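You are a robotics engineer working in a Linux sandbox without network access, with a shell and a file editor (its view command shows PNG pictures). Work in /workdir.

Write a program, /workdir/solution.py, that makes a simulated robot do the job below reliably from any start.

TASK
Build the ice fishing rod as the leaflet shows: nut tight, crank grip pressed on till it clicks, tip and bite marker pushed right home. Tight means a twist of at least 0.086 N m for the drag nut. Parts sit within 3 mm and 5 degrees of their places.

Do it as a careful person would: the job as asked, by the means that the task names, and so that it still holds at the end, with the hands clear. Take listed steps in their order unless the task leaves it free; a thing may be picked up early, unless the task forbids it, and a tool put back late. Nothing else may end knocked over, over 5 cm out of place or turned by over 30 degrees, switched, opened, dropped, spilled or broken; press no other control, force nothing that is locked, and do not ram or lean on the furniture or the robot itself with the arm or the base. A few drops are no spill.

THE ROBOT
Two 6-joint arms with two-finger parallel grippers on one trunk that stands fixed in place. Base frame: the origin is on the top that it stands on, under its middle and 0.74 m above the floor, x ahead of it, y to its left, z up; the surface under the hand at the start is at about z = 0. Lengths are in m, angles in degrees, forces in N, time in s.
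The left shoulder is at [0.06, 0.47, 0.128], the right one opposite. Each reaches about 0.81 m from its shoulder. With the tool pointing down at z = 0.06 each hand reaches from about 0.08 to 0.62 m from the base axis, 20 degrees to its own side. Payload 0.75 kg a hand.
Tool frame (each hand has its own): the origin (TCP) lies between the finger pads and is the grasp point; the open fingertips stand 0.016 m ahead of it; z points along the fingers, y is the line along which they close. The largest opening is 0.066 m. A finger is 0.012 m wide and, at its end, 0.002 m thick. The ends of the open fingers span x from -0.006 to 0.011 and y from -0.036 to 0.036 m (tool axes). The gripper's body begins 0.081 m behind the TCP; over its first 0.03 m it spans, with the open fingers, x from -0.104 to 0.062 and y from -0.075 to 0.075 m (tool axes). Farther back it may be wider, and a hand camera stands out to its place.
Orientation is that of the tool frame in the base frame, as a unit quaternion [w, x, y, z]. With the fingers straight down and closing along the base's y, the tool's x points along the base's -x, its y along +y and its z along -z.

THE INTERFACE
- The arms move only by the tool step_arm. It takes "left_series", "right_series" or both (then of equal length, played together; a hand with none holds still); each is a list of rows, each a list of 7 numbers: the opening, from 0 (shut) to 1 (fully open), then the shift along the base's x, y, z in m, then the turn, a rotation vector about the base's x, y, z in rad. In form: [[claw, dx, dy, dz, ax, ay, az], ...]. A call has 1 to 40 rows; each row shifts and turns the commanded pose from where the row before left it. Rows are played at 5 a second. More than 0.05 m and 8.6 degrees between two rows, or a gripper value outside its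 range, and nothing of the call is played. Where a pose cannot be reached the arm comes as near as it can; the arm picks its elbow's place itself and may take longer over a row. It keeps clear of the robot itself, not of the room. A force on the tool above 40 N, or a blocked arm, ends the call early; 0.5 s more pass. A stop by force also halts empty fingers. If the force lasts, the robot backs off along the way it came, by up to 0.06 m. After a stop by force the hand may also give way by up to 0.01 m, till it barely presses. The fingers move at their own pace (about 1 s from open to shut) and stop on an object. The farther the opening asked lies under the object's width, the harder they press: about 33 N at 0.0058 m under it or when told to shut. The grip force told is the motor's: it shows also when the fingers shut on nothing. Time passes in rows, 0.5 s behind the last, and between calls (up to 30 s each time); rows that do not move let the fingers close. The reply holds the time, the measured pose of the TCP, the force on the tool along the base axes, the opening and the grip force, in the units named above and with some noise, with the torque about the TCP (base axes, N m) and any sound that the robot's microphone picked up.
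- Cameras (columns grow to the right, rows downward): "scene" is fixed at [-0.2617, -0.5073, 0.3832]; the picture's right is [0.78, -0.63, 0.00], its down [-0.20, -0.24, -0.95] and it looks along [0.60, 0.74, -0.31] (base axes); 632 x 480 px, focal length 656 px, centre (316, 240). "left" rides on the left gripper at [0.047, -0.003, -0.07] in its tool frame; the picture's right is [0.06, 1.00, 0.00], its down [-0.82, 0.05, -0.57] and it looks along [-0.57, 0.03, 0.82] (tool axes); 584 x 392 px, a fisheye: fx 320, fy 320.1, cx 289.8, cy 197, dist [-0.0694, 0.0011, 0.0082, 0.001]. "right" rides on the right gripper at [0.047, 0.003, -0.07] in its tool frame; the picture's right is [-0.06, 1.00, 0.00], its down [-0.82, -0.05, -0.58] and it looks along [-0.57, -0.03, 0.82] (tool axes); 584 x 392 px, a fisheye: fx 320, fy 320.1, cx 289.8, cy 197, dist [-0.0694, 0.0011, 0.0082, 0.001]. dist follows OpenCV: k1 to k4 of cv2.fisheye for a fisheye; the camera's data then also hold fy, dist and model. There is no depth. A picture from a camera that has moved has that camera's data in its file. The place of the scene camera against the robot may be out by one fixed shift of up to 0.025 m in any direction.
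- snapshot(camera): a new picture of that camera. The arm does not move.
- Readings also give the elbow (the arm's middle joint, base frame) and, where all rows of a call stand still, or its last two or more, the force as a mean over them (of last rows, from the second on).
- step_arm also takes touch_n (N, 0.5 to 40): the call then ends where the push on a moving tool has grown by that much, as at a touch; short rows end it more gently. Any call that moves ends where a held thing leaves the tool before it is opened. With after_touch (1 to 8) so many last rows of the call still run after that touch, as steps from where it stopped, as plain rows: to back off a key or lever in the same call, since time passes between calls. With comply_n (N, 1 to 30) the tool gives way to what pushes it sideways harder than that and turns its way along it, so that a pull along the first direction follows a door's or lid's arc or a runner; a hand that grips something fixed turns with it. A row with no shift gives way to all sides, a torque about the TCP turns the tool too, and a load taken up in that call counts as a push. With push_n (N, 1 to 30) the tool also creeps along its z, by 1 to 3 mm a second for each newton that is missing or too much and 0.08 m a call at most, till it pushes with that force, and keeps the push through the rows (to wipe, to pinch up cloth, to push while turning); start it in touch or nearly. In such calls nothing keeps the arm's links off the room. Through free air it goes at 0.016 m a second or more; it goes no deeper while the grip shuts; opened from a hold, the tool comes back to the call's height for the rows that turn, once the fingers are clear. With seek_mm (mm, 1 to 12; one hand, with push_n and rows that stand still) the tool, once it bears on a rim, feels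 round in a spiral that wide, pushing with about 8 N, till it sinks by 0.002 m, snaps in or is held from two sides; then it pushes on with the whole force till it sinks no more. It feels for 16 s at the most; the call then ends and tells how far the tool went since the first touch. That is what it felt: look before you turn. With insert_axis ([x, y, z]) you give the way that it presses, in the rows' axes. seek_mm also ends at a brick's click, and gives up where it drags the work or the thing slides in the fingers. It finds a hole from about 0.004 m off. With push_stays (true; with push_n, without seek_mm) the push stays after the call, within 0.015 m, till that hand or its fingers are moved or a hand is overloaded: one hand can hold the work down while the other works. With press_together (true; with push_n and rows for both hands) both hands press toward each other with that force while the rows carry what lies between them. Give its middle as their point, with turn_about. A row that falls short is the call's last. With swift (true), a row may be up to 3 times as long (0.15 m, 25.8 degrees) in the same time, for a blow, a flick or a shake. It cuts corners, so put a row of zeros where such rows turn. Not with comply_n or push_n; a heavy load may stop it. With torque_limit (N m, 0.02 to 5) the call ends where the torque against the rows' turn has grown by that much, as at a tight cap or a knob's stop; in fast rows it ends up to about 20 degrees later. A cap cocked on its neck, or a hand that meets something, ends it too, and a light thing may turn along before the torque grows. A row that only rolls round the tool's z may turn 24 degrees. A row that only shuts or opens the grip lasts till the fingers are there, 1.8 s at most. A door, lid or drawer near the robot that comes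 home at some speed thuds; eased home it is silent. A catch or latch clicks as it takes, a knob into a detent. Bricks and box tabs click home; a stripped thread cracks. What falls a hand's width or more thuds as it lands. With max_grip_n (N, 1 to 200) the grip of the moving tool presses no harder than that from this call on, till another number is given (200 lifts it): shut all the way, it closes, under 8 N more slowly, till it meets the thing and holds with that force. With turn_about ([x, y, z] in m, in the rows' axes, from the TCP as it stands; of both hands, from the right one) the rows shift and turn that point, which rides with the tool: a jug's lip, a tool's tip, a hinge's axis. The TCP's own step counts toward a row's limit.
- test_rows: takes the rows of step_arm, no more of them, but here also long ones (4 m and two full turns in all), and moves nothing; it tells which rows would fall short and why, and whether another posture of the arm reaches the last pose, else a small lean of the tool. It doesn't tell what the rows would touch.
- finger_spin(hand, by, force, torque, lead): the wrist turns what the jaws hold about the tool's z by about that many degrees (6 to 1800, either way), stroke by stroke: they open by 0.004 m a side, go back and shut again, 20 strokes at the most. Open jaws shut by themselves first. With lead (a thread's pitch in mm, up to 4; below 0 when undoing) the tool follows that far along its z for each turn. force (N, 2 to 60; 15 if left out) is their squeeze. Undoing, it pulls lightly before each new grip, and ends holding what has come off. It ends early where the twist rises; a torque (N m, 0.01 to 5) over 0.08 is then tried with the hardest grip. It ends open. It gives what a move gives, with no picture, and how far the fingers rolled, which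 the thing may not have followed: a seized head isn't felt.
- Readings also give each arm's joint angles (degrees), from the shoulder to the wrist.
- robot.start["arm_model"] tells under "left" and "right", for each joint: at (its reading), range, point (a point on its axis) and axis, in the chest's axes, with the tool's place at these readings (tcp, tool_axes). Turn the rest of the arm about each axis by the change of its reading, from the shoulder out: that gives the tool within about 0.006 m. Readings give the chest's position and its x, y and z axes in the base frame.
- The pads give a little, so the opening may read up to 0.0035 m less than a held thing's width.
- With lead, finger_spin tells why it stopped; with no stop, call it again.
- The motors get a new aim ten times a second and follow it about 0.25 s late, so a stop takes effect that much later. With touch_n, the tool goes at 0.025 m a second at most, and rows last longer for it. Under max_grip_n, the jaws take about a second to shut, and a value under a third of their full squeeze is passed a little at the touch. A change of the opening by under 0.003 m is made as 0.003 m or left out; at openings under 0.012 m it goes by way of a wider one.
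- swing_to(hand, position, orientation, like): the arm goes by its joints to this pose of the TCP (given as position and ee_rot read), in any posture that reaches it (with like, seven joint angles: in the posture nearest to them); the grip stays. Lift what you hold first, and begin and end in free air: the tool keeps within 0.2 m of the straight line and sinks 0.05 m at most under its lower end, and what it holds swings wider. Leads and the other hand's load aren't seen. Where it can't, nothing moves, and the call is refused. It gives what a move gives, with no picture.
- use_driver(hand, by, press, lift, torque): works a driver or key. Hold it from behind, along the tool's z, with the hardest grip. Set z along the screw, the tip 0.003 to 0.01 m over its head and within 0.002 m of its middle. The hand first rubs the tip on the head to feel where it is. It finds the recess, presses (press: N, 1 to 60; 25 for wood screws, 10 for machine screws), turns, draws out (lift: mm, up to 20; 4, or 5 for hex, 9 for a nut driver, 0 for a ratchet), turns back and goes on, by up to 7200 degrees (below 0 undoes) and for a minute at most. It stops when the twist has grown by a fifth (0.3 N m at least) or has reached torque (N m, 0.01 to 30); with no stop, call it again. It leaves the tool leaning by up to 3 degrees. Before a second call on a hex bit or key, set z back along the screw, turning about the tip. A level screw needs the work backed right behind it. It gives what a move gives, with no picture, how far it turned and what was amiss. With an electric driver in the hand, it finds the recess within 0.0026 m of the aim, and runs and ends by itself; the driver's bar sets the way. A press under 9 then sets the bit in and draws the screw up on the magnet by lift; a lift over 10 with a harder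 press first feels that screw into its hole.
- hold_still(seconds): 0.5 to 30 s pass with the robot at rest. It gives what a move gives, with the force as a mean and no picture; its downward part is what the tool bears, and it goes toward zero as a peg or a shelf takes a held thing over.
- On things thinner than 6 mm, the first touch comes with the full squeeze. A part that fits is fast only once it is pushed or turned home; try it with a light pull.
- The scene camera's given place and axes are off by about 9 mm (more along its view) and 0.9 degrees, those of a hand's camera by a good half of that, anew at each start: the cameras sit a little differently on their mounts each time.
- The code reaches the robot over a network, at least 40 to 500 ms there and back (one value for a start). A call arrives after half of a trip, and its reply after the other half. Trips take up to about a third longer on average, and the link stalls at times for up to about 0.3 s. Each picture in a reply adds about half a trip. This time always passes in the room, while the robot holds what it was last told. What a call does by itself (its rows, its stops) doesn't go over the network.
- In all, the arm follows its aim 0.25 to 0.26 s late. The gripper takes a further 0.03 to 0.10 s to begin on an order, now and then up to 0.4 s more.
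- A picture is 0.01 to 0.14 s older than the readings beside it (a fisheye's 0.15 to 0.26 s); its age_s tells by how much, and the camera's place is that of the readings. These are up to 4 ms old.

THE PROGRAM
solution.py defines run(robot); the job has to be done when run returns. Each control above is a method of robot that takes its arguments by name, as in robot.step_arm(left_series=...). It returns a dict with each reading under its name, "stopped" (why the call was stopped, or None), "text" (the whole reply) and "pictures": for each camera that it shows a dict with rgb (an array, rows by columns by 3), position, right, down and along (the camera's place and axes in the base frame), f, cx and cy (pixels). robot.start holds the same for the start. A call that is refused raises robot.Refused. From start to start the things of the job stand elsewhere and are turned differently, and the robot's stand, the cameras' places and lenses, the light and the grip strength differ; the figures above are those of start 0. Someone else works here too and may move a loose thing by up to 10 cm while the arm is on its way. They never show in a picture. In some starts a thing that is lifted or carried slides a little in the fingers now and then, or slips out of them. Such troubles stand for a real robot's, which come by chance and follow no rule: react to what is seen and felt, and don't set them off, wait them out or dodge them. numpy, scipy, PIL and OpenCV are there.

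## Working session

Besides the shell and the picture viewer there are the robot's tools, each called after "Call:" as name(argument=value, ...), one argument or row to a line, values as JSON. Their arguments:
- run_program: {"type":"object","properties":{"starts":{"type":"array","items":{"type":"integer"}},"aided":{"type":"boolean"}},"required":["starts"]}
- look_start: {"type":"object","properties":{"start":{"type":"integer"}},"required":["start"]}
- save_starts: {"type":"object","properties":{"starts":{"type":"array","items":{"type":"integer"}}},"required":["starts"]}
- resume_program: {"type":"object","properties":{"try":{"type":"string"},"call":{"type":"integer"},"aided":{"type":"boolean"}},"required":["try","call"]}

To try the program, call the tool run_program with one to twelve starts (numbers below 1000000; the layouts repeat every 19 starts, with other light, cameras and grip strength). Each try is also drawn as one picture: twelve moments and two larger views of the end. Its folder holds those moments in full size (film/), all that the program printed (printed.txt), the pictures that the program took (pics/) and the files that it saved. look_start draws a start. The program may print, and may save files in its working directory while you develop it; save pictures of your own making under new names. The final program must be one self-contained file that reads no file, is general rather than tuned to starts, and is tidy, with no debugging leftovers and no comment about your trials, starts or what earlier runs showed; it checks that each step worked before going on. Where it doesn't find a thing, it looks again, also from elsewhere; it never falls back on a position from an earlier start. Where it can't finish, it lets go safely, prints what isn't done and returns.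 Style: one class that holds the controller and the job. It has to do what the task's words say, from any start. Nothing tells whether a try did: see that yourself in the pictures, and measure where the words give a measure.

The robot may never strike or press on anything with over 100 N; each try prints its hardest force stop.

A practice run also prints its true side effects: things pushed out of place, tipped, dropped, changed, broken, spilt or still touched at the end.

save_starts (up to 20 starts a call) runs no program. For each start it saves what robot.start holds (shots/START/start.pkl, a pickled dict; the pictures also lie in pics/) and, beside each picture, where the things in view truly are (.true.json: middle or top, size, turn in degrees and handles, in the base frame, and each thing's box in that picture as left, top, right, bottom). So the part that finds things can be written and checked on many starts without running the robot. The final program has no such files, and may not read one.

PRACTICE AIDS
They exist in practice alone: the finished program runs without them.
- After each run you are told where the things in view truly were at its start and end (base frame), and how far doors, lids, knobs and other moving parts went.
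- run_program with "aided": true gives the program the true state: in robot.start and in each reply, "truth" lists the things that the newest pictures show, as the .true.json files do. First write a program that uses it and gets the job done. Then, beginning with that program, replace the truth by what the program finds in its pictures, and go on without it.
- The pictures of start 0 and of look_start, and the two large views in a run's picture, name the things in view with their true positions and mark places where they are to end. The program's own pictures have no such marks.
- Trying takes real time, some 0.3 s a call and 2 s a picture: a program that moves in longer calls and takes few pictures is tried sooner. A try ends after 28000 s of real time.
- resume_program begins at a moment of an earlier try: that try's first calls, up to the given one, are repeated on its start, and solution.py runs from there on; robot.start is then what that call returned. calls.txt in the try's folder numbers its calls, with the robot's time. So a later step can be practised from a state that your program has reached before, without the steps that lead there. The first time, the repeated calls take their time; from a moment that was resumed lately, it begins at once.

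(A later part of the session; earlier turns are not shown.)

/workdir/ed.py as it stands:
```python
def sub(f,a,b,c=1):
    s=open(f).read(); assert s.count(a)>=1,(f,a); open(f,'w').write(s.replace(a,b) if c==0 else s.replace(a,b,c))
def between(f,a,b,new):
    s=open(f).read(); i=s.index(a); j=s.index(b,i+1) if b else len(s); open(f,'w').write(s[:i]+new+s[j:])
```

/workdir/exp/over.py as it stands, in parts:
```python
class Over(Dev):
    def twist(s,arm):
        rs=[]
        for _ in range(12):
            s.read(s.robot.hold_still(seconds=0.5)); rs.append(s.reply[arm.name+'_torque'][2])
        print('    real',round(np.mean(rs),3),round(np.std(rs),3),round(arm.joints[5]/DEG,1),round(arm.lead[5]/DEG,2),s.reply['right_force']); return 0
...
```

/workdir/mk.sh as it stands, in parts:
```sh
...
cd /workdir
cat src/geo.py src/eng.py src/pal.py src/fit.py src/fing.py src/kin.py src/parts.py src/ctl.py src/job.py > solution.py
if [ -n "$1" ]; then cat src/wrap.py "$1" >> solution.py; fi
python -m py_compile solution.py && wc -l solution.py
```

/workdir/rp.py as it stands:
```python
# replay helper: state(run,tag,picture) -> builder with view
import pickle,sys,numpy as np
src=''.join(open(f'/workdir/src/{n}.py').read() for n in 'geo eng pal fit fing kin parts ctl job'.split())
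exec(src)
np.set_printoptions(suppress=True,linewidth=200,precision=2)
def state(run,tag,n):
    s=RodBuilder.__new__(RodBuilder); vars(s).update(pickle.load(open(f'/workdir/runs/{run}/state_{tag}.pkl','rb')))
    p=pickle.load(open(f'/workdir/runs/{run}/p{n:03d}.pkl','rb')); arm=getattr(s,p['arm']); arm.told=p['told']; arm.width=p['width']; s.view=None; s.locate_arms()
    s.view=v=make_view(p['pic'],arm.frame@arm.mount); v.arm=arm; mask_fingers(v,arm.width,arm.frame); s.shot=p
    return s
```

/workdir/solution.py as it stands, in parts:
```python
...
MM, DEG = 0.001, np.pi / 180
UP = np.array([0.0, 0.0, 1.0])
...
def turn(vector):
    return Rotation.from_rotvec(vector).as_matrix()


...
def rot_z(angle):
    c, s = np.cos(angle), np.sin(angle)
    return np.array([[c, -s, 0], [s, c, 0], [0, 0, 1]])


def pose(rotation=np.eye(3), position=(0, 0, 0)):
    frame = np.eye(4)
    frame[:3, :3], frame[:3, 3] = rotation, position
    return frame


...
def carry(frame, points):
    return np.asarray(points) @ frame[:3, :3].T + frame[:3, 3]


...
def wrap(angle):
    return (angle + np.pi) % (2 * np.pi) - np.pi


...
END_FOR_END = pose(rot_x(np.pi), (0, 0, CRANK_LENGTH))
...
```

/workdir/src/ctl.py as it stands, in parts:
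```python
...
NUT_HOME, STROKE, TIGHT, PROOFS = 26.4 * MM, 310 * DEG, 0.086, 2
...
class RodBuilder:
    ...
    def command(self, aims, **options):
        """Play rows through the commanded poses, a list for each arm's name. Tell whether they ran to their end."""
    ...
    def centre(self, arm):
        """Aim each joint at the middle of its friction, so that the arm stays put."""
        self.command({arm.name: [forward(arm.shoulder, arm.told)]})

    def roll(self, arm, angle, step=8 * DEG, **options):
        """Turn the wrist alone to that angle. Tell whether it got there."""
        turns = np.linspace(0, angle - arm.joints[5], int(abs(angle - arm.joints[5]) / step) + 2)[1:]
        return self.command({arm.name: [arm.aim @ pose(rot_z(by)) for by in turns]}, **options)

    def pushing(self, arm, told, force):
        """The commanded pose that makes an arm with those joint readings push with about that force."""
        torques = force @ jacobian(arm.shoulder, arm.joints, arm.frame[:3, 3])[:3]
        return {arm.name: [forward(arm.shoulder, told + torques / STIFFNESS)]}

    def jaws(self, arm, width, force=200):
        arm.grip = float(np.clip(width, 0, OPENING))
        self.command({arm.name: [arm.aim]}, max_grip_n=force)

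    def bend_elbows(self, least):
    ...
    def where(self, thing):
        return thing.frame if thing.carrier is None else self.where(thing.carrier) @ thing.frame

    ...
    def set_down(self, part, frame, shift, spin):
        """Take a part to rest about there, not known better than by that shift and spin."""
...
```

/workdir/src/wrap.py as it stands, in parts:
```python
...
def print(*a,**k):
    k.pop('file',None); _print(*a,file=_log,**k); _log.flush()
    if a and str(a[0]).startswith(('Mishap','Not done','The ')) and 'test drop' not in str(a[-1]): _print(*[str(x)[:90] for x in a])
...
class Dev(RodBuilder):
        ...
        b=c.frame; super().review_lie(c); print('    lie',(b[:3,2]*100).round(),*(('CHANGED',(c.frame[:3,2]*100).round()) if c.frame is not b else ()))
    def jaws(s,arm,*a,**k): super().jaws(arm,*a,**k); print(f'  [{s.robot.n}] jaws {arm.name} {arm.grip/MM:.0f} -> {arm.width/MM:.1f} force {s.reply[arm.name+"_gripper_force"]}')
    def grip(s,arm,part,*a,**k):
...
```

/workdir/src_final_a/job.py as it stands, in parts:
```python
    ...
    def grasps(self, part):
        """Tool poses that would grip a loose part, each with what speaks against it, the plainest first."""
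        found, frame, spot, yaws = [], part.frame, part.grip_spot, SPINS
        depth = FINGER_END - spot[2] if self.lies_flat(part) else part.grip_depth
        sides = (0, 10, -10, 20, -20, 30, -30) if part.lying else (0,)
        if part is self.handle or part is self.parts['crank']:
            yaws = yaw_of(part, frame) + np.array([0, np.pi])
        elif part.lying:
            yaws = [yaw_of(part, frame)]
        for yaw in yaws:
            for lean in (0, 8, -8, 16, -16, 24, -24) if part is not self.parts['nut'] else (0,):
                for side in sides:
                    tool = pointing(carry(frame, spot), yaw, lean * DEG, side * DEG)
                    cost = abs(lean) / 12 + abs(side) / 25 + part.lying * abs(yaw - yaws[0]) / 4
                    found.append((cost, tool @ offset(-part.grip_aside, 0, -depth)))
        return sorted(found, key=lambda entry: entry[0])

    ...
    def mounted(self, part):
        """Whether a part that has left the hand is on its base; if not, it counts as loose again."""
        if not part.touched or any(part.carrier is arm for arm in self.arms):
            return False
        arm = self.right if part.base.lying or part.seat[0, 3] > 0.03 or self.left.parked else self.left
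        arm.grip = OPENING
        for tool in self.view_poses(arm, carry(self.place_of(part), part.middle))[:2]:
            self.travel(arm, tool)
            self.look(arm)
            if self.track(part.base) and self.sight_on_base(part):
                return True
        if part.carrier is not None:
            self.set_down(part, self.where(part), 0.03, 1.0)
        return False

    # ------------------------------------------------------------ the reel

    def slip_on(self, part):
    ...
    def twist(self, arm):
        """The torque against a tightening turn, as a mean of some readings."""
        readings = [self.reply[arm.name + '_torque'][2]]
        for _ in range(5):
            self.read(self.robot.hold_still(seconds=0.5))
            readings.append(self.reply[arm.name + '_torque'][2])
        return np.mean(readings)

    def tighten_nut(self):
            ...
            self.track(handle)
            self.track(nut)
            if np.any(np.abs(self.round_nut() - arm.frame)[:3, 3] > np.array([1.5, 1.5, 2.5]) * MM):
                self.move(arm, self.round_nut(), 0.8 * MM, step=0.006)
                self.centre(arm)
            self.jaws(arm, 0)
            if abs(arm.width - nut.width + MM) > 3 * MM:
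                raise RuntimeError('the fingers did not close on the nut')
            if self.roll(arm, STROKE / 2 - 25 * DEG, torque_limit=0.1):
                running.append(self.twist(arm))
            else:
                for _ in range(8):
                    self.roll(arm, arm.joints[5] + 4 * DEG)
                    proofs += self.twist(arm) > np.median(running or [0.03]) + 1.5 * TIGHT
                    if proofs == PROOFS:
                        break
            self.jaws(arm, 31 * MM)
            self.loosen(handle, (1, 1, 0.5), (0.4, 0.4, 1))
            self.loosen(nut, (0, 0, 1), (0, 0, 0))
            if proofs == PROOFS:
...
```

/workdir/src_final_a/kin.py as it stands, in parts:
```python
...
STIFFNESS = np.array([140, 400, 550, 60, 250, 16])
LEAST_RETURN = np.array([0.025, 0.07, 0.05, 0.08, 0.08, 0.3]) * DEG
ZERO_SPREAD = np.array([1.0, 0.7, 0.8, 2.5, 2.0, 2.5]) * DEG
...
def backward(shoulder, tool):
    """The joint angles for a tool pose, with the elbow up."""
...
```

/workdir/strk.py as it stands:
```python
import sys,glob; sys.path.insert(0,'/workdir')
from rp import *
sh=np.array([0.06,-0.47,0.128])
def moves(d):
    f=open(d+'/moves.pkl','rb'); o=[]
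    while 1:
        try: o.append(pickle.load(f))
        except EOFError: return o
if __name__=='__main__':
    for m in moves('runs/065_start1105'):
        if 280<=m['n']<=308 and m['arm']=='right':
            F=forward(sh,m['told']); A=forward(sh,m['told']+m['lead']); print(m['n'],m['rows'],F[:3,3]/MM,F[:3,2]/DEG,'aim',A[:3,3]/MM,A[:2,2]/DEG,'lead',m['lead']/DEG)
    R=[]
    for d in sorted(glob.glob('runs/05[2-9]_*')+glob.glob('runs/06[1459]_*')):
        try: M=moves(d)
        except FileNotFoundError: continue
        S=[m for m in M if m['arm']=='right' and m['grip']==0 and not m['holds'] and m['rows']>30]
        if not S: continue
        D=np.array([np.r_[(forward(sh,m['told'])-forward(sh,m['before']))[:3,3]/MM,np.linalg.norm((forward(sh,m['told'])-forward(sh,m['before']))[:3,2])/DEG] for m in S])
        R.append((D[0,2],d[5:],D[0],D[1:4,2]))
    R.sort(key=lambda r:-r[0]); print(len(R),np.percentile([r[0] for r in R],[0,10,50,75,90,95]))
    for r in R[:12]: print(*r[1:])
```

View /tmp/a.png

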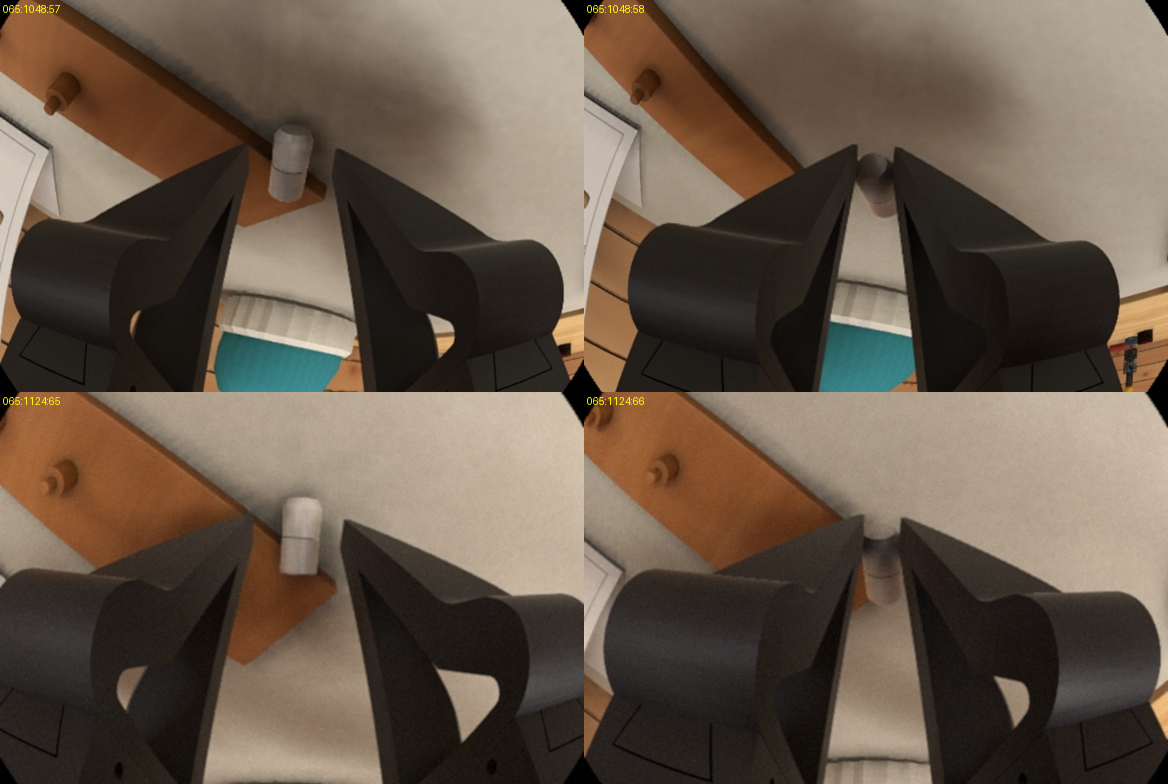

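```bash
cd /workdir && python - <<'E'
from ed import *
between('src/ctl.py','    def roll(self','    def pushing(self','''    def roll(self, arm, angle, step=8 * DEG, **options):
        """Turn the wrist alone to that angle. Tell whether it got there.

        The rows turn about the tool's axis as it is commanded, which is without the arm's droop.
        """
        turns = np.linspace(0, angle - arm.joints[5], int(abs(angle - arm.joints[5]) / step) + 2)[1:]
        end = arm.aim @ pose(rot_z(turns[-1]))
        arm.aim = pose(turn(-DROOP * rot_z(arm.told[0])[:, 1]) @ arm.aim[:3, :3], arm.aim[:3, 3])
        if not self.command({arm.name: [arm.aim @ pose(rot_z(by)) for by in turns]}, **options):
            return False
        arm.aim, arm.lead = end, backward(arm.shoulder, end) - arm.told
        return True

''')
sub('src/kin.py',"LEAST_RETURN =","DROOP = 1.85 * DEG  # how far the arm's weight pitches the hand over the middle of the table\nLEAST_RETURN =")
sub('src/job.py',"""            if self.roll(arm, STROKE / 2 - 25 * DEG, torque_limit=0.1):
""","""            self.command(self.pushing(arm, arm.told, -3 * UP))
            if self.roll(arm, STROKE / 2 - 25 * DEG, torque_limit=0.1):
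""")
sub('src/job.py',"""                running.append(self.twist(arm))
""","""                running.append(self.twist(arm))
                self.centre(arm)
""")
sub('src/job.py',"""            self.set_down(part, self.where(part), 0.03, 1.0)
        return False
""","""            self.set_down(part, self.where(part), 0.03, 1.0)
            part.fallen = True
            raise RuntimeError(f'the {part.title} has come off')
        return False
""")
sub('src/job.py',"""        sides = (0, 10, -10, 20, -20, 30, -30) if part.lying else (0,)
""","""        sides = (0, 10, -10, 20, -20, 30, -30) if part.lying else (0,)
        if part is self.parts['crank'] and frame[2, 2] < -0.25:  # by its upper end, clear of what it is propped on
            spot = carry(END_FOR_END, spot)
""")
sub('src/wrap.py',"    def jaws(s,arm,","""    def twist(s,arm):
        t=super().twist(arm); print(f'    twist {t:.3f} q6 {arm.told[5]/DEG:.1f}',s.reply[arm.name+'_force']); return t
    def jaws(s,arm,""")
E
./mk.sh && awk 'length>120' solution.py; ./mk.sh exp/all.py
```

```text
2041 solution.py
2141 solution.py
```

Call:
run_program(
  starts=[1048,1105,1124,1143,82,80],
  aided=true,
)

```text
start 1048: the program ran to its end; ended at 941 s after 690 calls; force stops 0; side effects: none; picture: runs/066_start1048/film.png
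truly, at the start (base frame, m): rod handle middle [0.177, 0.062, 0.02], turned -116.0 degrees; cork washer middle [0.32, 0.135, 0.02], turned -90.0 degrees; red line spool middle [0.125, -0.239, 0.012], turned -177.0 degrees; brass washer middle [0.32, 0.08, 0.019], turned -90.0 degrees; yellow rod tip middle [0.281, -0.23, 0.02], turned -126.0 degrees; bite marker middle [0.252, -0.195, 0.02], turned -126.0 degrees; drag nut middle [0.394, 0.202, 0.007], turned -44.0 degrees; crank grip middle [0.282, 0.222, 0.01], turned -165.0 degrees; parts board middle [0.32, 0.15, 0.012], turned -90.0 degrees; tip rest middle [0.272, -0.204, 0.011], turned -126.0 degrees; leaflet middle [0.518, -0.079, 0.133], turned -87.0 degrees; woolly hat middle [0.521, 0.448, 0.093], turned -75.0 degrees
truly, at the end (base frame, m): rod handle middle [0.196, 0.051, 0.02], turned -103.0 degrees; red line spool middle [0.189, 0.019, 0.023], turned -7.0 degrees; brass washer middle [0.189, 0.019, 0.026], turned 128.0 degrees; yellow rod tip middle [0.154, -0.13, 0.013], turned -103.0 degrees; bite marker middle [0.129, -0.238, 0.011], turned -103.0 degrees; drag nut middle [0.188, 0.019, 0.034], turned 49.0 degrees; crank grip middle [0.211, 0.017, 0.038], turned -30.0 degrees; woolly hat middle [0.521, 0.448, 0.093], turned -75.0 degrees; tip rest middle [0.272, -0.205, 0.011], turned -126.0 degrees; parts board middle [0.32, 0.151, 0.012], turned -90.0 degrees; ice fishing lure middle [0.53, -0.6, 0.006], turned -88.0 degrees; ice fishing lure middle [0.57, -0.52, 0.006], turned -101.0 degrees
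The rod is built.

start 1105: the program ran to its end; ended at 839 s after 641 calls; force stops 0; side effects: none; picture: runs/066_start1105/film.png
truly, at the start (base frame, m): rod handle middle [0.177, 0.062, 0.02], turned -116.0 degrees; cork washer middle [0.32, 0.135, 0.02], turned -90.0 degrees; red line spool middle [0.125, -0.239, 0.012], turned -177.0 degrees; brass washer middle [0.32, 0.08, 0.019], turned -90.0 degrees; yellow rod tip middle [0.281, -0.23, 0.02], turned -126.0 degrees; bite marker middle [0.252, -0.195, 0.02], turned -126.0 degrees; drag nut middle [0.394, 0.202, 0.007], turned -44.0 degrees; crank grip middle [0.282, 0.222, 0.01], turned -165.0 degrees; parts board middle [0.32, 0.15, 0.012], turned -90.0 degrees; leaflet middle [0.518, -0.079, 0.133], turned -87.0 degrees; tip rest middle [0.272, -0.204, 0.011], turned -126.0 degrees; woolly hat middle [0.521, 0.448, 0.093], turned -75.0 degrees; ice fishing lure middle [0.57, -0.52, 0.006], turned -101.0 degrees
truly, at the end (base frame, m): rod handle middle [0.188, 0.024, 0.02], turned -100.0 degrees; red line spool middle [0.183, -0.008, 0.023], turned -21.0 degrees; brass washer middle [0.183, -0.008, 0.026], turned 38.0 degrees; yellow rod tip middle [0.155, -0.159, 0.013], turned -100.0 degrees; bite marker middle [0.135, -0.268, 0.011], turned -100.0 degrees; drag nut middle [0.182, -0.008, 0.034], turned 53.0 degrees; crank grip middle [0.204, -0.016, 0.038], turned -116.0 degrees; tip rest middle [0.272, -0.205, 0.011], turned -126.0 degrees; parts board middle [0.319, 0.152, 0.012], turned -90.0 degrees; ice fishing lure middle [0.53, -0.6, 0.006], turned -88.0 degrees; ice fishing lure middle [0.57, -0.52, 0.006], turned -101.0 degrees
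The rod is built.

start 1124: the program ran to its end; ended at 875 s after 657 calls; force stops 0; side effects: none; picture: runs/066_start1124/film.png
truly, at the start (base frame, m): rod handle middle [0.177, 0.062, 0.02], turned -116.0 degrees; cork washer middle [0.32, 0.135, 0.02], turned -90.0 degrees; red line spool middle [0.125, -0.239, 0.012], turned -177.0 degrees; brass washer middle [0.32, 0.08, 0.019], turned -90.0 degrees; yellow rod tip middle [0.281, -0.23, 0.02], turned -126.0 degrees; bite marker middle [0.252, -0.195, 0.02], turned -126.0 degrees; drag nut middle [0.394, 0.202, 0.007], turned -44.0 degrees; crank grip middle [0.282, 0.222, 0.01], turned -165.0 degrees; tip rest middle [0.272, -0.204, 0.011], turned -126.0 degrees; parts board middle [0.32, 0.15, 0.012], turned -90.0 degrees; leaflet middle [0.518, -0.079, 0.133], turned -87.0 degrees; woolly hat middle [0.521, 0.448, 0.093], turned -75.0 degrees
truly, at the end (base frame, m): rod handle middle [0.19, 0.034, 0.02], turned -102.0 degrees; red line spool middle [0.183, 0.001, 0.023], turned -117.0 degrees; brass washer middle [0.183, 0.001, 0.026], turned -61.0 degrees; yellow rod tip middle [0.151, -0.148, 0.013], turned -102.0 degrees; bite marker middle [0.127, -0.257, 0.011], turned -103.0 degrees; drag nut middle [0.183, 0.001, 0.034], turned 34.0 degrees; crank grip middle [0.173, -0.019, 0.038], turned 39.0 degrees; tip rest middle [0.272, -0.205, 0.011], turned -126.0 degrees; woolly hat middle [0.521, 0.448, 0.093], turned -75.0 degrees; parts board middle [0.32, 0.15, 0.012], turned -90.0 degrees; ice fishing lure middle [0.53, -0.6, 0.006], turned -88.0 degrees; ice fishing lure middle [0.57, -0.52, 0.006], turned -101.0 degrees
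The rod is built.

start 1143: the program ran to its end; ended at 899 s after 703 calls; force stops 0; side effects: none; picture: runs/066_start1143/film.png
truly, at the start (base frame, m): rod handle middle [0.177, 0.062, 0.02], turned -116.0 degrees; cork washer middle [0.32, 0.135, 0.02], turned -90.0 degrees; red line spool middle [0.125, -0.239, 0.012], turned -177.0 degrees; brass washer middle [0.32, 0.08, 0.019], turned -90.0 degrees; yellow rod tip middle [0.281, -0.23, 0.02], turned -126.0 degrees; bite marker middle [0.252, -0.195, 0.02], turned -126.0 degrees; drag nut middle [0.394, 0.202, 0.007], turned -44.0 degrees; crank grip middle [0.282, 0.222, 0.01], turned -165.0 degrees; parts board middle [0.32, 0.15, 0.012], turned -90.0 degrees; leaflet middle [0.518, -0.079, 0.133], turned -87.0 degrees; tip rest middle [0.272, -0.204, 0.011], turned -126.0 degrees; woolly hat middle [0.521, 0.448, 0.093], turned -75.0 degrees; ice fishing lure middle [0.57, -0.52, 0.006], turned -101.0 degrees
truly, at the end (base frame, m): rod handle middle [0.192, 0.031, 0.02], turned -101.0 degrees; red line spool middle [0.186, -0.001, 0.023], turned -16.0 degrees; brass washer middle [0.186, -0.001, 0.026], turned 114.0 degrees; yellow rod tip middle [0.156, -0.151, 0.013], turned -101.0 degrees; bite marker middle [0.133, -0.26, 0.011], turned -102.0 degrees; drag nut middle [0.186, -0.001, 0.034], turned 52.0 degrees; crank grip middle [0.208, -0.007, 0.038], turned -39.0 degrees; woolly hat middle [0.521, 0.448, 0.093], turned -75.0 degrees; tip rest middle [0.271, -0.205, 0.011], turned -126.0 degrees; parts board middle [0.32, 0.15, 0.012], turned -90.0 degrees; ice fishing lure middle [0.53, -0.6, 0.006], turned -88.0 degrees; ice fishing lure middle [0.57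, -0.52, 0.006], turned -101.0 degrees
The rod is built.

start 82: the program ran to its end; ended at 1074 s after 648 calls; force stops 0; side effects: none; picture: runs/066_start82/film.png
truly, at the start (base frame, m): rod handle middle [0.215, 0.297, 0.02], turned -87.0 degrees; cork washer middle [0.435, 0.204, 0.02], turned -92.0 degrees; red line spool middle [0.216, 0.033, 0.012], turned -156.0 degrees; brass washer middle [0.433, 0.149, 0.019], turned -92.0 degrees; yellow rod tip middle [0.447, -0.056, 0.02], turned -94.0 degrees; bite marker middle [0.404, -0.042, 0.02], turned -94.0 degrees; drag nut middle [0.309, 0.257, 0.007], turned 119.0 degrees; crank grip middle [0.373, 0.342, 0.006], turned 108.0 degrees; ice fishing lure middle [0.63, -0.45, 0.006], turned -88.0 degrees; ice fishing lure middle [0.67, -0.37, 0.006], turned -101.0 degrees; parts board middle [0.435, 0.219, 0.012], turned -92.0 degrees; cloudberry jar middle [0.68, -0.77, 0.053], turned -127.0 degrees; woolly hat middle [0.62, 0.598, 0.093], turned -75.0 degrees
truly, at the end (base frame, m): rod handle middle [0.3, 0.046, 0.02], turned -88.0 degrees; red line spool middle [0.301, 0.012, 0.023], turned 143.0 degrees; brass washer middle [0.301, 0.012, 0.026], turned 165.0 degrees; yellow rod tip middle [0.305, -0.14, 0.013], turned -88.0 degrees; bite marker middle [0.309, -0.251, 0.011], turned -88.0 degrees; drag nut middle [0.301, 0.013, 0.034], turned -178.0 degrees; crank grip middle [0.283, 0.026, 0.038], turned -174.0 degrees; parts board middle [0.435, 0.219, 0.012], turned -92.0 degrees
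The rod is built.

start 80: the program ran to its end; ended at 1222 s after 714 calls; force stops 0; side effects: none; picture: runs/066_start80/film.png
truly, at the start (base frame, m): rod handle middle [0.259, 0.259, 0.02], turned -114.0 degrees; cork washer middle [0.417, 0.225, 0.02], turned -91.0 degrees; red line spool middle [0.21, -0.09, 0.012], turned -46.0 degrees; brass washer middle [0.416, 0.17, 0.019], turned -91.0 degrees; yellow rod tip middle [0.399, -0.035, 0.02], turned -107.0 degrees; bite marker middle [0.36, -0.012, 0.02], turned -107.0 degrees; drag nut middle [0.519, 0.247, 0.007], turned 121.0 degrees; crank grip middle [0.397, 0.408, 0.006], turned -156.0 degrees; tip rest middle [0.383, -0.014, 0.011], turned -107.0 degrees; leaflet middle [0.602, -0.039, 0.133], turned -99.0 degrees; parts board middle [0.418, 0.24, 0.012], turned -91.0 degrees
truly, at the end (base frame, m): rod handle middle [0.163, 0.083, 0.02], turned -92.0 degrees; red line spool middle [0.161, 0.05, 0.023], turned 107.0 degrees; brass washer middle [0.161, 0.05, 0.026], turned 16.0 degrees; yellow rod tip middle [0.156, -0.103, 0.013], turned -92.0 degrees; bite marker middle [0.152, -0.214, 0.011], turned -92.0 degrees; drag nut middle [0.162, 0.05, 0.034], turned -144.0 degrees; crank grip middle [0.155, 0.072, 0.038], turned 146.0 degrees; parts board middle [0.418, 0.24, 0.012], turned -91.0 degrees; woolly hat middle [0.621, 0.548, 0.093], turned -75.0 degrees
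The rod is built.
```

```bash
cd /workdir && ls && cat mk.sh && cat strk3.py && grep twist runs/066_*/log.txt | cut -c1-200 | tail -40
```

```text
__pycache__
an1.py
an2.py
ba.py
ba_finger.py
col.py
col2.py
cover.py
cr.py
crop.py
dev.py
devv.py
ed.py
err.py
err2.py
exp
fl.py
hole.py
hole2.py
kin0.py
ld.py
lg.sh
lib0.py
lint.py
m2.py
mk.sh
mont.py
mst.py
mst2.py
mv.py
nuty.py
pics
pin.py
pk.py
res.sh
rp.py
runs
seam.py
sh.py
sh2.py
shots
shp.py
shp2.py
sm.sh
solution.py
src
src_ctx10
src_ctx5
src_ctx6
src_ctx7
src_ctx8
src_ctx9
src_final_a
src_pre_tidy
srch.py
start0
stats.py
strk.py
strk2.py
strk3.py
t1.py
t2.py
t_det.py
t_in.py
tab.py
trk.py
trk2.py
tum.py
wd2.py
wd3.py
wdir.py
#!/bin/bash
# mk.sh [experiment file]: builds solution.py
cd /workdir
cat src/geo.py src/eng.py src/pal.py src/fit.py src/fing.py src/kin.py src/parts.py src/ctl.py src/job.py > solution.py
if [ -n "$1" ]; then cat src/wrap.py "$1" >> solution.py; fi
python -m py_compile solution.py && wc -l solution.py
from strk import *
import os
for d in sorted(glob.glob('runs/054_*')+glob.glob('runs/052_*')+glob.glob('runs/065_*')):
    M=moves(d)
    I=[i for i,m in enumerate(M) if m['arm']=='right' and m['grip']==0 and not m['holds'] and m['rows']>30]
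    if len(I)<2 or not os.path.exists(d+'/state_nut.pkl'): continue
    e=pickle.load(open(d+'/state_nut.pkl','rb'))['errors'][12:18]
    out=[]
    for i in I[:3]:
        m=M[i]; A,B=forward(sh,m['before']),forward(sh,m['told']); out.append((B-A)[:2,2]/DEG)
    T=forward(sh,m['before']+e)
    print(d[5:].ljust(14),*out,'told z',A[:2,2]/DEG,'true-told',(T-A)[:2,2]/DEG)
runs/066_start1124/log.txt:    twist 0.095 q6 131.0 [-2.9, -10.1, 0.6]
runs/066_start1124/log.txt:    twist 0.077 q6 130.6 [0.2, -2.4, -0.3]
runs/066_start1124/log.txt:    twist 0.080 q6 130.6 [2.6, 3.9, 0.3]
runs/066_start1124/log.txt:    twist 0.030 q6 130.5 [1.9, 6.2, 0.5]
runs/066_start1124/log.txt:    twist 0.022 q6 130.5 [1.0, 6.5, 0.0]
runs/066_start1124/log.txt:    twist 0.068 q6 130.9 [-2.0, -9.0, -0.3]
runs/066_start1124/log.txt:    twist 0.150 q6 43.6 [3.8, 12.6, 6.1]
runs/066_start1124/log.txt:    twist 0.235 q6 47.5 [-2.0, -6.7, -0.3]
runs/066_start1124/log.txt:    twist 0.195 q6 51.3 [0.0, 0.4, -0.7]
runs/066_start1124/log.txt:    twist 0.253 q6 55.2 [-1.7, -4.7, 0.6]
runs/066_start1143/log.txt:    twist 0.083 q6 131.1 [-2.1, -7.1, -0.1]
runs/066_start1143/log.txt:    twist 0.035 q6 130.6 [1.1, 1.6, -0.6]
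runs/066_start1143/log.txt:    twist 0.005 q6 131.1 [1.2, 3.4, 0.4]
runs/066_start1143/log.txt:    twist 0.042 q6 131.1 [-1.2, -3.4, -0.4]
runs/066_start1143/log.txt:    twist 0.050 q6 131.0 [0.4, 0.7, 0.0]
runs/066_start1143/log.txt:    twist 0.055 q6 131.4 [2.0, 5.6, 0.1]
runs/066_start1143/log.txt:    twist 0.072 q6 131.1 [1.1, -0.8, 0.7]
runs/066_start1143/log.txt:    twist 0.153 q6 31.3 [1.5, 2.1, -0.2]
runs/066_start1143/log.txt:    twist 0.215 q6 35.1 [0.0, 0.8, 0.9]
runs/066_start1143/log.txt:    twist 0.210 q6 39.2 [0.7, 3.9, 0.8]
runs/066_start80/log.txt:    twist 0.085 q6 126.9 [-0.7, -2.4, -0.3]
runs/066_start80/log.txt:    twist 0.025 q6 127.0 [1.4, 11.3, 3.3]
runs/066_start80/log.txt:    twist 0.035 q6 126.8 [0.9, 5.2, -0.2]
runs/066_start80/log.txt:    twist 0.023 q6 126.8 [2.0, 11.5, 1.7]
runs/066_start80/log.txt:    twist 0.042 q6 126.8 [2.2, 11.3, 3.4]
runs/066_start80/log.txt:    twist 0.035 q6 126.6 [-0.6, -1.4, 0.2]
runs/066_start80/log.txt:    twist 0.022 q6 126.7 [-0.8, -2.9, -0.6]
runs/066_start80/log.txt:    twist 0.082 q6 126.5 [0.0, 1.7, -0.3]
runs/066_start80/log.txt:    twist 0.142 q6 -136.1 [1.9, 13.6, 2.6]
runs/066_start80/log.txt:    twist 0.175 q6 -132.0 [1.9, 11.3, 3.2]
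runs/066_start80/log.txt:    twist 0.200 q6 -128.0 [0.4, -2.3, -0.3]
runs/066_start82/log.txt:    twist 0.022 q6 128.9 [-5.1, -9.5, -0.2]
runs/066_start82/log.txt:    twist 0.070 q6 129.4 [4.5, 8.9, 2.2]
runs/066_start82/log.txt:    twist 0.058 q6 129.0 [-5.0, -7.4, -0.5]
runs/066_start82/log.txt:    twist 0.038 q6 129.3 [8.1, 13.1, 2.5]
runs/066_start82/log.txt:    twist 0.060 q6 129.2 [-1.8, -1.6, 0.1]
runs/066_start82/log.txt:    twist 0.068 q6 129.3 [5.5, 9.4, 3.6]
runs/066_start82/log.txt:    twist 0.055 q6 129.4 [4.2, 9.6, 2.5]
runs/066_start82/log.txt:    twist 0.197 q6 102.2 [4.0, 7.2, 2.5]
runs/066_start82/log.txt:    twist 0.205 q6 106.1 [-1.1, -0.6, -0.7]
```

```bash
cd /workdir && cat strk.py strk2.py; sed -i "s/glob.glob('runs\/065_\*')/glob.glob('runs\/065_*')+glob.glob('runs\/066_*')/" strk3.py; python strk3.py | tail -14
```

```text
import sys,glob; sys.path.insert(0,'/workdir')
from rp import *
sh=np.array([0.06,-0.47,0.128])
def moves(d):
    f=open(d+'/moves.pkl','rb'); o=[]
    while 1:
        try: o.append(pickle.load(f))
        except EOFError: return o
if __name__=='__main__':
    for m in moves('runs/065_start1105'):
        if 280<=m['n']<=308 and m['arm']=='right':
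            F=forward(sh,m['told']); A=forward(sh,m['told']+m['lead']); print(m['n'],m['rows'],F[:3,3]/MM,F[:3,2]/DEG,'aim',A[:3,3]/MM,A[:2,2]/DEG,'lead',m['lead']/DEG)
    R=[]
    for d in sorted(glob.glob('runs/05[2-9]_*')+glob.glob('runs/06[1459]_*')):
        try: M=moves(d)
        except FileNotFoundError: continue
        S=[m for m in M if m['arm']=='right' and m['grip']==0 and not m['holds'] and m['rows']>30]
        if not S: continue
        D=np.array([np.r_[(forward(sh,m['told'])-forward(sh,m['before']))[:3,3]/MM,np.linalg.norm((forward(sh,m['told'])-forward(sh,m['before']))[:3,2])/DEG] for m in S])
        R.append((D[0,2],d[5:],D[0],D[1:4,2]))
    R.sort(key=lambda r:-r[0]); print(len(R),np.percentile([r[0] for r in R],[0,10,50,75,90,95]))
    for r in R[:12]: print(*r[1:])
from strk import *
shl=np.array([0.06,0.47,0.128]); R=[]
for d in sorted(glob.glob('runs/04[5-9]_*')+glob.glob('runs/05[2-9]_*')+glob.glob('runs/06[145-9]_*')+glob.glob('runs/07*_*')):
    try: M=moves(d)
    except FileNotFoundError: continue
    I=[i for i,m in enumerate(M) if m['arm']=='right' and m['grip']==0 and not m['holds'] and m['rows']>30]
    if not I: continue
    i=I[0]; m=M[i]; L=[x for x in M[:i] if x['arm']=='left']
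    if not L: continue
    FL=forward(shl,L[-1]['told']); prev=[x for x in M[:i] if x['arm']=='right'][-1]
    hs=hand_shape(0.024); pcs=[(p,FL) for p in hand_shape(0.026).solids]
    gaps=[distance_to(pcs,carry(forward(sh,np.r_[m['before'][:5],a*DEG]),hs.points),0,0.1) for a in range(-155,156,10)]
    back=[x for x in M[i:] if x['arm']=='right' and x['rows']>30 and abs(x['grip']-0.031)<1e-4]
    dz=[(forward(sh,x['told'])-forward(sh,x['before']))[2,3]/MM for x in back]
    F=forward(sh,m['before'])
    R.append((np.abs(m['lead']-prev['lead'])[:5].max()/DEG,d[5:],f'gap {min(gaps)/MM:.0f} at {np.argmin(gaps)*10-155} leanL {np.arccos(-FL[2,2])/DEG:.0f} xL {FL[:3,0]} pos {F[:2,3]} back dz {np.min(dz):.1f} {np.max(dz):.1f}'))
R.sort(key=lambda r:-r[0])
for r in R[:14]+R[-8:]: print(round(r[0],2),*r[1:])
054_start82    [-2.26 -0.78] [-2.11 -0.52] [-2.17 -0.58] told z [-3.53  1.99] true-told [ 3.46 -1.85]
065_start1010  [-1.93 -1.16] [-2.1  -0.91] [-2.12 -1.01] told z [ 1.27 -2.82] true-told [-1.07  2.85]
065_start1029  [-1.91 -0.81] [-2.04 -1.07] [-2.1 -0.9] told z [ 1.03 -2.81] true-told [-0.91  2.83]
065_start1048  [-2.2  -0.95] [-1.71 -0.96] [-1.79 -1.07] told z [ 1.29 -2.56] true-told [-1.03  2.87]
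065_start1067  [-1.56 -0.4 ] [-1.74 -1.01] [-1.9  -1.11] told z [ 0.85 -2.76] true-told [-0.97  2.93]
065_start1086  [-2.17 -0.75] [-2.37 -0.91] [-2.15 -1.11] told z [ 1.41 -2.25] true-told [-1.02  2.73]
065_start1124  [-2.21 -1.24] [-1.73 -1.47] [-1.95 -1.1 ] told z [ 0.99 -3.32] true-told [-0.97  3.1 ]
065_start155   [-2.41 -1.04] [-2.33 -1.3 ] [-2.31 -0.89] told z [ 0.6  -2.74] true-told [-0.83  2.89]
066_start1048  [-0.03 -0.09] [-0.02 -0.13] [ 0.14 -0.09] told z [ 0.97 -2.96] true-told [-1.    2.86]
066_start1105  [ 0.09 -0.05] [-0.04 -0.1 ] [-0.01 -0.19] told z [ 0.75 -2.8 ] true-told [-0.82  2.92]
066_start1124  [ 0.02 -0.39] [ 0.03 -0.13] [ 0.14 -0.18] told z [ 1.6  -2.67] true-told [-1.05  2.92]
066_start1143  [ 0.4  -0.05] [ 0.17 -0.04] [-0.07 -0.04] told z [ 1.02 -2.81] true-told [-0.94  2.93]
066_start80    [0.2  0.13] [-0.33  0.06] [-0.16  0.01] told z [1.48 0.16] true-told [-1.37 -0.57]
066_start82    [-0.45 -0.03] [-0.33  0.06] [ 0.01 -0.11] told z [-3.67  2.06] true-told [ 3.32 -1.97]
```

```bash
cd /workdir && grep -n "def " src/job.py src/ctl.py && grep twist runs/066_start1048/log.txt runs/066_start1105/log.txt | cut -c1-120
```

```text
src/job.py:4:    def lies_flat(self, part):
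src/job.py:8:    def grasps(self, part):
src/job.py:27:    def plan_grasp(self, part, arms, grasps, suits=lambda arm, hold: 0):
src/job.py:45:    def strayed(self, part, frame, limit):
src/job.py:50:    def opening_round(self, arm, tool, part):
src/job.py:56:    def approach(self, part, plan):
src/job.py:93:    def has(self, arm, part):
src/job.py:97:    def grip(self, arm, part):
src/job.py:106:    def pick(self, part, plan):
src/job.py:119:    def put_down(self, arm, place):
src/job.py:129:    def free_spots(self, arm, part):
src/job.py:136:    def plan_place(self, arm, part, rotation, *holds):
src/job.py:153:    def put_aside(self, arm):
src/job.py:161:    def let_go(self, arm, room=8 * MM, rise=0.03):
src/job.py:172:    def rate_place(self, frame, things, fixtures, least_gap=0.008):
src/job.py:182:    def lay_out_handle(self, handle):
src/job.py:197:        def suits(arm, hold):
src/job.py:207:    def plan_spin(self, arm, hold, target, width, spins=SPINS):
src/job.py:217:    def place_of(self, part):
src/job.py:220:    def plan_fetch(self, part, grasps, arms):
src/job.py:222:        def suits(arm, hold):
src/job.py:228:    def fetch(self, part, grasps, arms):
src/job.py:231:    def before_mouth(self, arm, back):
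src/job.py:239:    def tool_for(self, arm, target):
src/job.py:244:    def mouth_of(self, part, shift):
src/job.py:249:    def line_up(self, arm, shift):
src/job.py:264:    def shake(self, arm, way, size):
src/job.py:271:    def enter(self, arm, short, shift):
src/job.py:291:    def feed(self, arm, short=0.0, finish=lambda part: True):
src/job.py:300:    def back_out(self, arm):
src/job.py:308:    def leave_on(self, arm):
src/job.py:317:    def easiest(self, arm, tools, width, *left_out):
src/job.py:326:    def view_poses(self, arm, spot, height=0.075, slant=0.0):
src/job.py:336:    def sight_on_base(self, part):
src/job.py:354:    def mounted(self, part):
src/job.py:373:    def slip_on(self, part):
src/job.py:387:    def settle(self, part):
src/job.py:412:    def hold_handle(self):
src/job.py:438:    def release_handle(self):
src/job.py:442:    def round_nut(self, height=0.0):
src/job.py:448:    def twist(self, arm):
src/job.py:456:    def tighten_nut(self):
src/job.py:503:    def fit_nut(self, nut):
src/job.py:509:    def find_pin(self, arm):
src/job.py:523:    def crank_grasp(self, frame):
src/job.py:528:    def lay_out_crank(self, target):
src/job.py:543:        def cost_of(arm, hold, count=12):
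src/job.py:550:        def suits(arm, hold):
src/job.py:559:    def fit_crank(self, crank):
src/job.py:578:    def press_down(self, arm, crank):
src/job.py:607:    def sight_tip(self, arm):
src/job.py:617:    def squeeze(self, force):
src/job.py:622:    def push_home(self, part):
src/job.py:635:    def push_on(self, part):
src/job.py:658:    def regrip(self, arm, part):
src/job.py:674:    def caught(self, part):
src/job.py:682:    def look_for(self, part):
src/job.py:684:        def handiest():
src/job.py:696:    def stands(self, part):
src/job.py:706:    def turn_up(self, part):
src/job.py:708:        def aslant(yaw, slant):
src/job.py:713:        def grasps():
src/job.py:718:        def release(arm, hold):
src/job.py:727:        def suits(arm, hold):
src/job.py:737:    def set_upright(self, part):
src/job.py:745:    def keep_off_reel(self, part):
src/job.py:750:    def back_off(self):
src/job.py:772:    def take_stock(self):
src/job.py:783:    def attempt(self, step, *arguments):
src/job.py:798:    def take_step(self, step, part):
src/job.py:806:    def clear_hands(self):
src/job.py:812:    def build(self):
src/job.py:826:def run(robot):
src/ctl.py:22:    def __init__(self, robot):
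src/ctl.py:37:    def make_arm(self, name, slot):
src/ctl.py:46:    def read(self, reply):
src/ctl.py:61:    def locate_arms(self):
src/ctl.py:68:    def rebase(self, arm):
src/ctl.py:73:    def command(self, aims, **options):
src/ctl.py:94:    def follow(self, arm, path, free=True):
src/ctl.py:107:    def mend_aim(self, arm, way, travel):
src/ctl.py:119:    def bears(self, arm):
src/ctl.py:123:    def move(self, arm, goal, within=None, step=0.02, free=True):
src/ctl.py:141:    def advance(self, arm, goal, way, step=2.5 * MM):
src/ctl.py:150:    def centre(self, arm):
src/ctl.py:154:    def roll(self, arm, angle, step=8 * DEG, **options):
src/ctl.py:167:    def pushing(self, arm, told, force):
src/ctl.py:172:    def jaws(self, arm, width, force=200):
src/ctl.py:176:    def bend_elbows(self, least):
src/ctl.py:184:    def other(self, arm):
src/ctl.py:187:    def travel(self, arm, goal):
src/ctl.py:193:    def park(self, arm):
src/ctl.py:198:    def fly(self, arm, goal):
src/ctl.py:219:    def raised(self, arm, frame):
src/ctl.py:230:    def where(self, thing):
src/ctl.py:233:    def known(self, thing):
src/ctl.py:236:    def rides_on(self, thing, carrier):
src/ctl.py:239:    def pieces(self, *left_out):
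src/ctl.py:244:    def fixtures(self):
src/ctl.py:254:    def obstacles(self, arm, *left_out):
src/ctl.py:259:    def shape_of(self, arm, width=None):
src/ctl.py:263:    def room(self, tool, shape, pieces):
src/ctl.py:273:    def ease(self, arm, tool, shape, pieces, rise=0.04):
src/ctl.py:287:    def look(self, arm):
src/ctl.py:296:    def find_mount(self, arm, picture):
src/ctl.py:305:    def link(self, part):
src/ctl.py:323:    def learn(self, part, found):
src/ctl.py:346:    def correct(self, step):
src/ctl.py:354:    def attach(self, part, carrier, frame, shifts, turns):
src/ctl.py:361:    def set_down(self, part, frame, shift, spin):
src/ctl.py:372:    def loosen(self, part, shifts, turns):
src/ctl.py:376:    def hiders(self, part, frame):
src/ctl.py:382:    def track(self, part):
src/ctl.py:399:    def review_lie(self, crank):
src/ctl.py:406:    def search(self, part, least=0.0):
src/ctl.py:418:    def taken(self, part, frame):
src/ctl.py:425:    def overlook(self, arm, tool):
src/ctl.py:433:    def survey(self, wanted):
src/ctl.py:448:    def find(self, arm, part):
runs/066_start1048/log.txt:    twist 0.075 q6 131.0 [-3.8, -12.6, 0.1]
runs/066_start1048/log.txt:    twist 0.025 q6 130.8 [-1.7, -7.2, -0.4]
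runs/066_start1048/log.txt:    twist 0.075 q6 130.8 [3.6, 10.0, 0.3]
runs/066_start1048/log.txt:    twist 0.060 q6 131.2 [1.8, 9.6, 1.3]
runs/066_start1048/log.txt:    twist 0.032 q6 131.2 [-0.1, -2.1, -0.1]
runs/066_start1048/log.txt:    twist 0.027 q6 131.0 [0.3, 4.2, -0.4]
runs/066_start1048/log.txt:    twist 0.043 q6 131.0 [-1.6, -6.2, -0.7]
runs/066_start1048/log.txt:    twist 0.130 q6 50.0 [0.8, 4.8, 1.1]
runs/066_start1048/log.txt:    twist 0.168 q6 54.2 [-0.1, -1.0, -1.1]
runs/066_start1048/log.txt:    twist 0.200 q6 57.8 [0.7, 4.6, 2.1]
runs/066_start1048/log.txt:    twist 0.153 q6 61.6 [3.7, 12.1, 4.9]
runs/066_start1048/log.txt:    twist 0.135 q6 66.1 [0.6, 1.8, 1.4]
runs/066_start1048/log.txt:    twist 0.222 q6 69.5 [3.1, 10.1, 3.2]
runs/066_start1105/log.txt:    twist 0.055 q6 130.7 [-0.1, -3.2, -0.3]
runs/066_start1105/log.txt:    twist 0.078 q6 130.7 [-2.2, -6.3, -0.1]
runs/066_start1105/log.txt:    twist 0.055 q6 130.4 [-0.8, -2.6, -0.2]
runs/066_start1105/log.txt:    twist 0.082 q6 130.8 [-1.8, -3.9, -0.4]
runs/066_start1105/log.txt:    twist 0.063 q6 130.2 [1.4, 5.4, 0.4]
runs/066_start1105/log.txt:    twist 0.048 q6 130.2 [-1.1, -2.0, 0.7]
runs/066_start1105/log.txt:    twist 0.063 q6 130.6 [1.7, 7.1, -0.2]
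runs/066_start1105/log.txt:    twist 0.183 q6 27.1 [1.2, 2.7, -0.1]
runs/066_start1105/log.txt:    twist 0.213 q6 31.1 [-1.2, -5.5, 0.8]
runs/066_start1105/log.txt:    twist 0.210 q6 34.9 [-1.0, -3.6, -0.4]
```

```bash
cd /workdir && sed -n 436,508p src/job.py && sed -n 148,175p src/ctl.py && ./mk.sh && awk 'length>120' solution.py; python lint.py; grep -n "truth\|open(\|pickle" solution.py; cp solution.py /tmp/final_b.py; rm -rf src_final_b; cp -r src src_final_b; md5sum solution.py
```

```text
        self.loosen(handle, (1.5, 1.5, 0.3), (0.3, 0.3, 2))

    def release_handle(self):
        self.let_go(self.left, 16 * MM, 0.04)
        self.set_down(self.handle, self.handle.frame, 3 * MM, 2 * DEG)

    def round_nut(self, height=0.0):
        """The right hand's pose at the beginning of a stroke, with the fingertips just over the spool's pin."""
        spot = carry(self.handle.frame, (0, 0, 34.5 * MM + FINGER_END + height))
        joints = backward(self.right.shoulder, pointing(spot, 0))
        return forward(self.right.shoulder, np.r_[joints[:5], -STROKE / 2])

    def twist(self, arm):
        """The torque against a tightening turn, as a mean of some readings."""
        readings = [self.reply[arm.name + '_torque'][2]]
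        for _ in range(5):
            self.read(self.robot.hold_still(seconds=0.5))
            readings.append(self.reply[arm.name + '_torque'][2])
        return np.mean(readings)

    def tighten_nut(self):
        """Screw the nut down stroke by stroke with the right wrist, while the left hand holds the handle.

        It counts as tight once the twist, beyond that of running free, has repeatedly been well over what is asked.
        """
        nut, handle, arm = self.parts['nut'], self.handle, self.right
        self.hold_handle()
        arm.grip = 40 * MM
        self.travel(arm, self.round_nut(0.05))
        self.look(arm)
        if not self.track(handle):
            raise RuntimeError('the handle is not where it was')
        self.move(arm, self.round_nut(0.016), MM)
        running, proofs = [], 0
        for _ in range(14):
            self.look(arm)
            self.track(handle)
            self.track(nut)
            if np.any(np.abs(self.round_nut() - arm.frame)[:3, 3] > np.array([1.5, 1.5, 2.5]) * MM):
                self.move(arm, self.round_nut(), 0.8 * MM, step=0.006)
                self.centre(arm)
            self.jaws(arm, 0)
            if abs(arm.width - nut.width + MM) > 3 * MM:
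                raise RuntimeError('the fingers did not close on the nut')
            self.command(self.pushing(arm, arm.told, -3 * UP))
            if self.roll(arm, STROKE / 2 - 25 * DEG, torque_limit=0.1):
                running.append(self.twist(arm))
                self.centre(arm)
            else:
                for _ in range(8):
                    self.roll(arm, arm.joints[5] + 4 * DEG)
                    proofs += self.twist(arm) > np.median(running or [0.03]) + 1.5 * TIGHT
                    if proofs == PROOFS:
                        break
            self.jaws(arm, 31 * MM)
            self.loosen(handle, (1, 1, 0.5), (0.4, 0.4, 1))
            self.loosen(nut, (0, 0, 1), (0, 0, 0))
            if proofs == PROOFS:
                break
            self.roll(arm, -STROKE / 2)
        self.let_go(arm, 8 * MM, 0.03)
        self.release_handle()
        self.find(arm, handle)
        self.loosen(nut, (0, 0, 1), (0, 0, 0))
        if not (proofs == PROOFS and self.track(nut) and nut.frame[2, 3] < NUT_HOME + 2.5 * MM):
            raise RuntimeError('the drag nut is not down and tight')

    def fit_nut(self, nut):
        self.slip_on(nut)
        self.tighten_nut()

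    # ------------------------------------------------------------ the crank

        return left

    def centre(self, arm):
        """Aim each joint at the middle of its friction, so that the arm stays put."""
        self.command({arm.name: [forward(arm.shoulder, arm.told)]})

    def roll(self, arm, angle, step=8 * DEG, **options):
        """Turn the wrist alone to that angle. Tell whether it got there.

        The rows turn about the tool's axis as it is commanded, which is without the arm's droop.
        """
        turns = np.linspace(0, angle - arm.joints[5], int(abs(angle - arm.joints[5]) / step) + 2)[1:]
        end = arm.aim @ pose(rot_z(turns[-1]))
        arm.aim = pose(turn(-DROOP * rot_z(arm.told[0])[:, 1]) @ arm.aim[:3, :3], arm.aim[:3, 3])
        if not self.command({arm.name: [arm.aim @ pose(rot_z(by)) for by in turns]}, **options):
            return False
        arm.aim, arm.lead = end, backward(arm.shoulder, end) - arm.told
        return True

    def pushing(self, arm, told, force):
        """The commanded pose that makes an arm with those joint readings push with about that force."""
        torques = force @ jacobian(arm.shoulder, arm.joints, arm.frame[:3, 3])[:3]
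        return {arm.name: [forward(arm.shoulder, told + torques / STIFFNESS)]}

    def jaws(self, arm, width, force=200):
        arm.grip = float(np.clip(width, 0, OPENING))
        self.command({arm.name: [arm.aim]}, max_grip_n=force)

2041 solution.py
unused def run
unused def __init__
undefined {'mishap'}
attrs never read {None}
cea96d4894930e2f7e4f41a1ccfe72ec  solution.py
```

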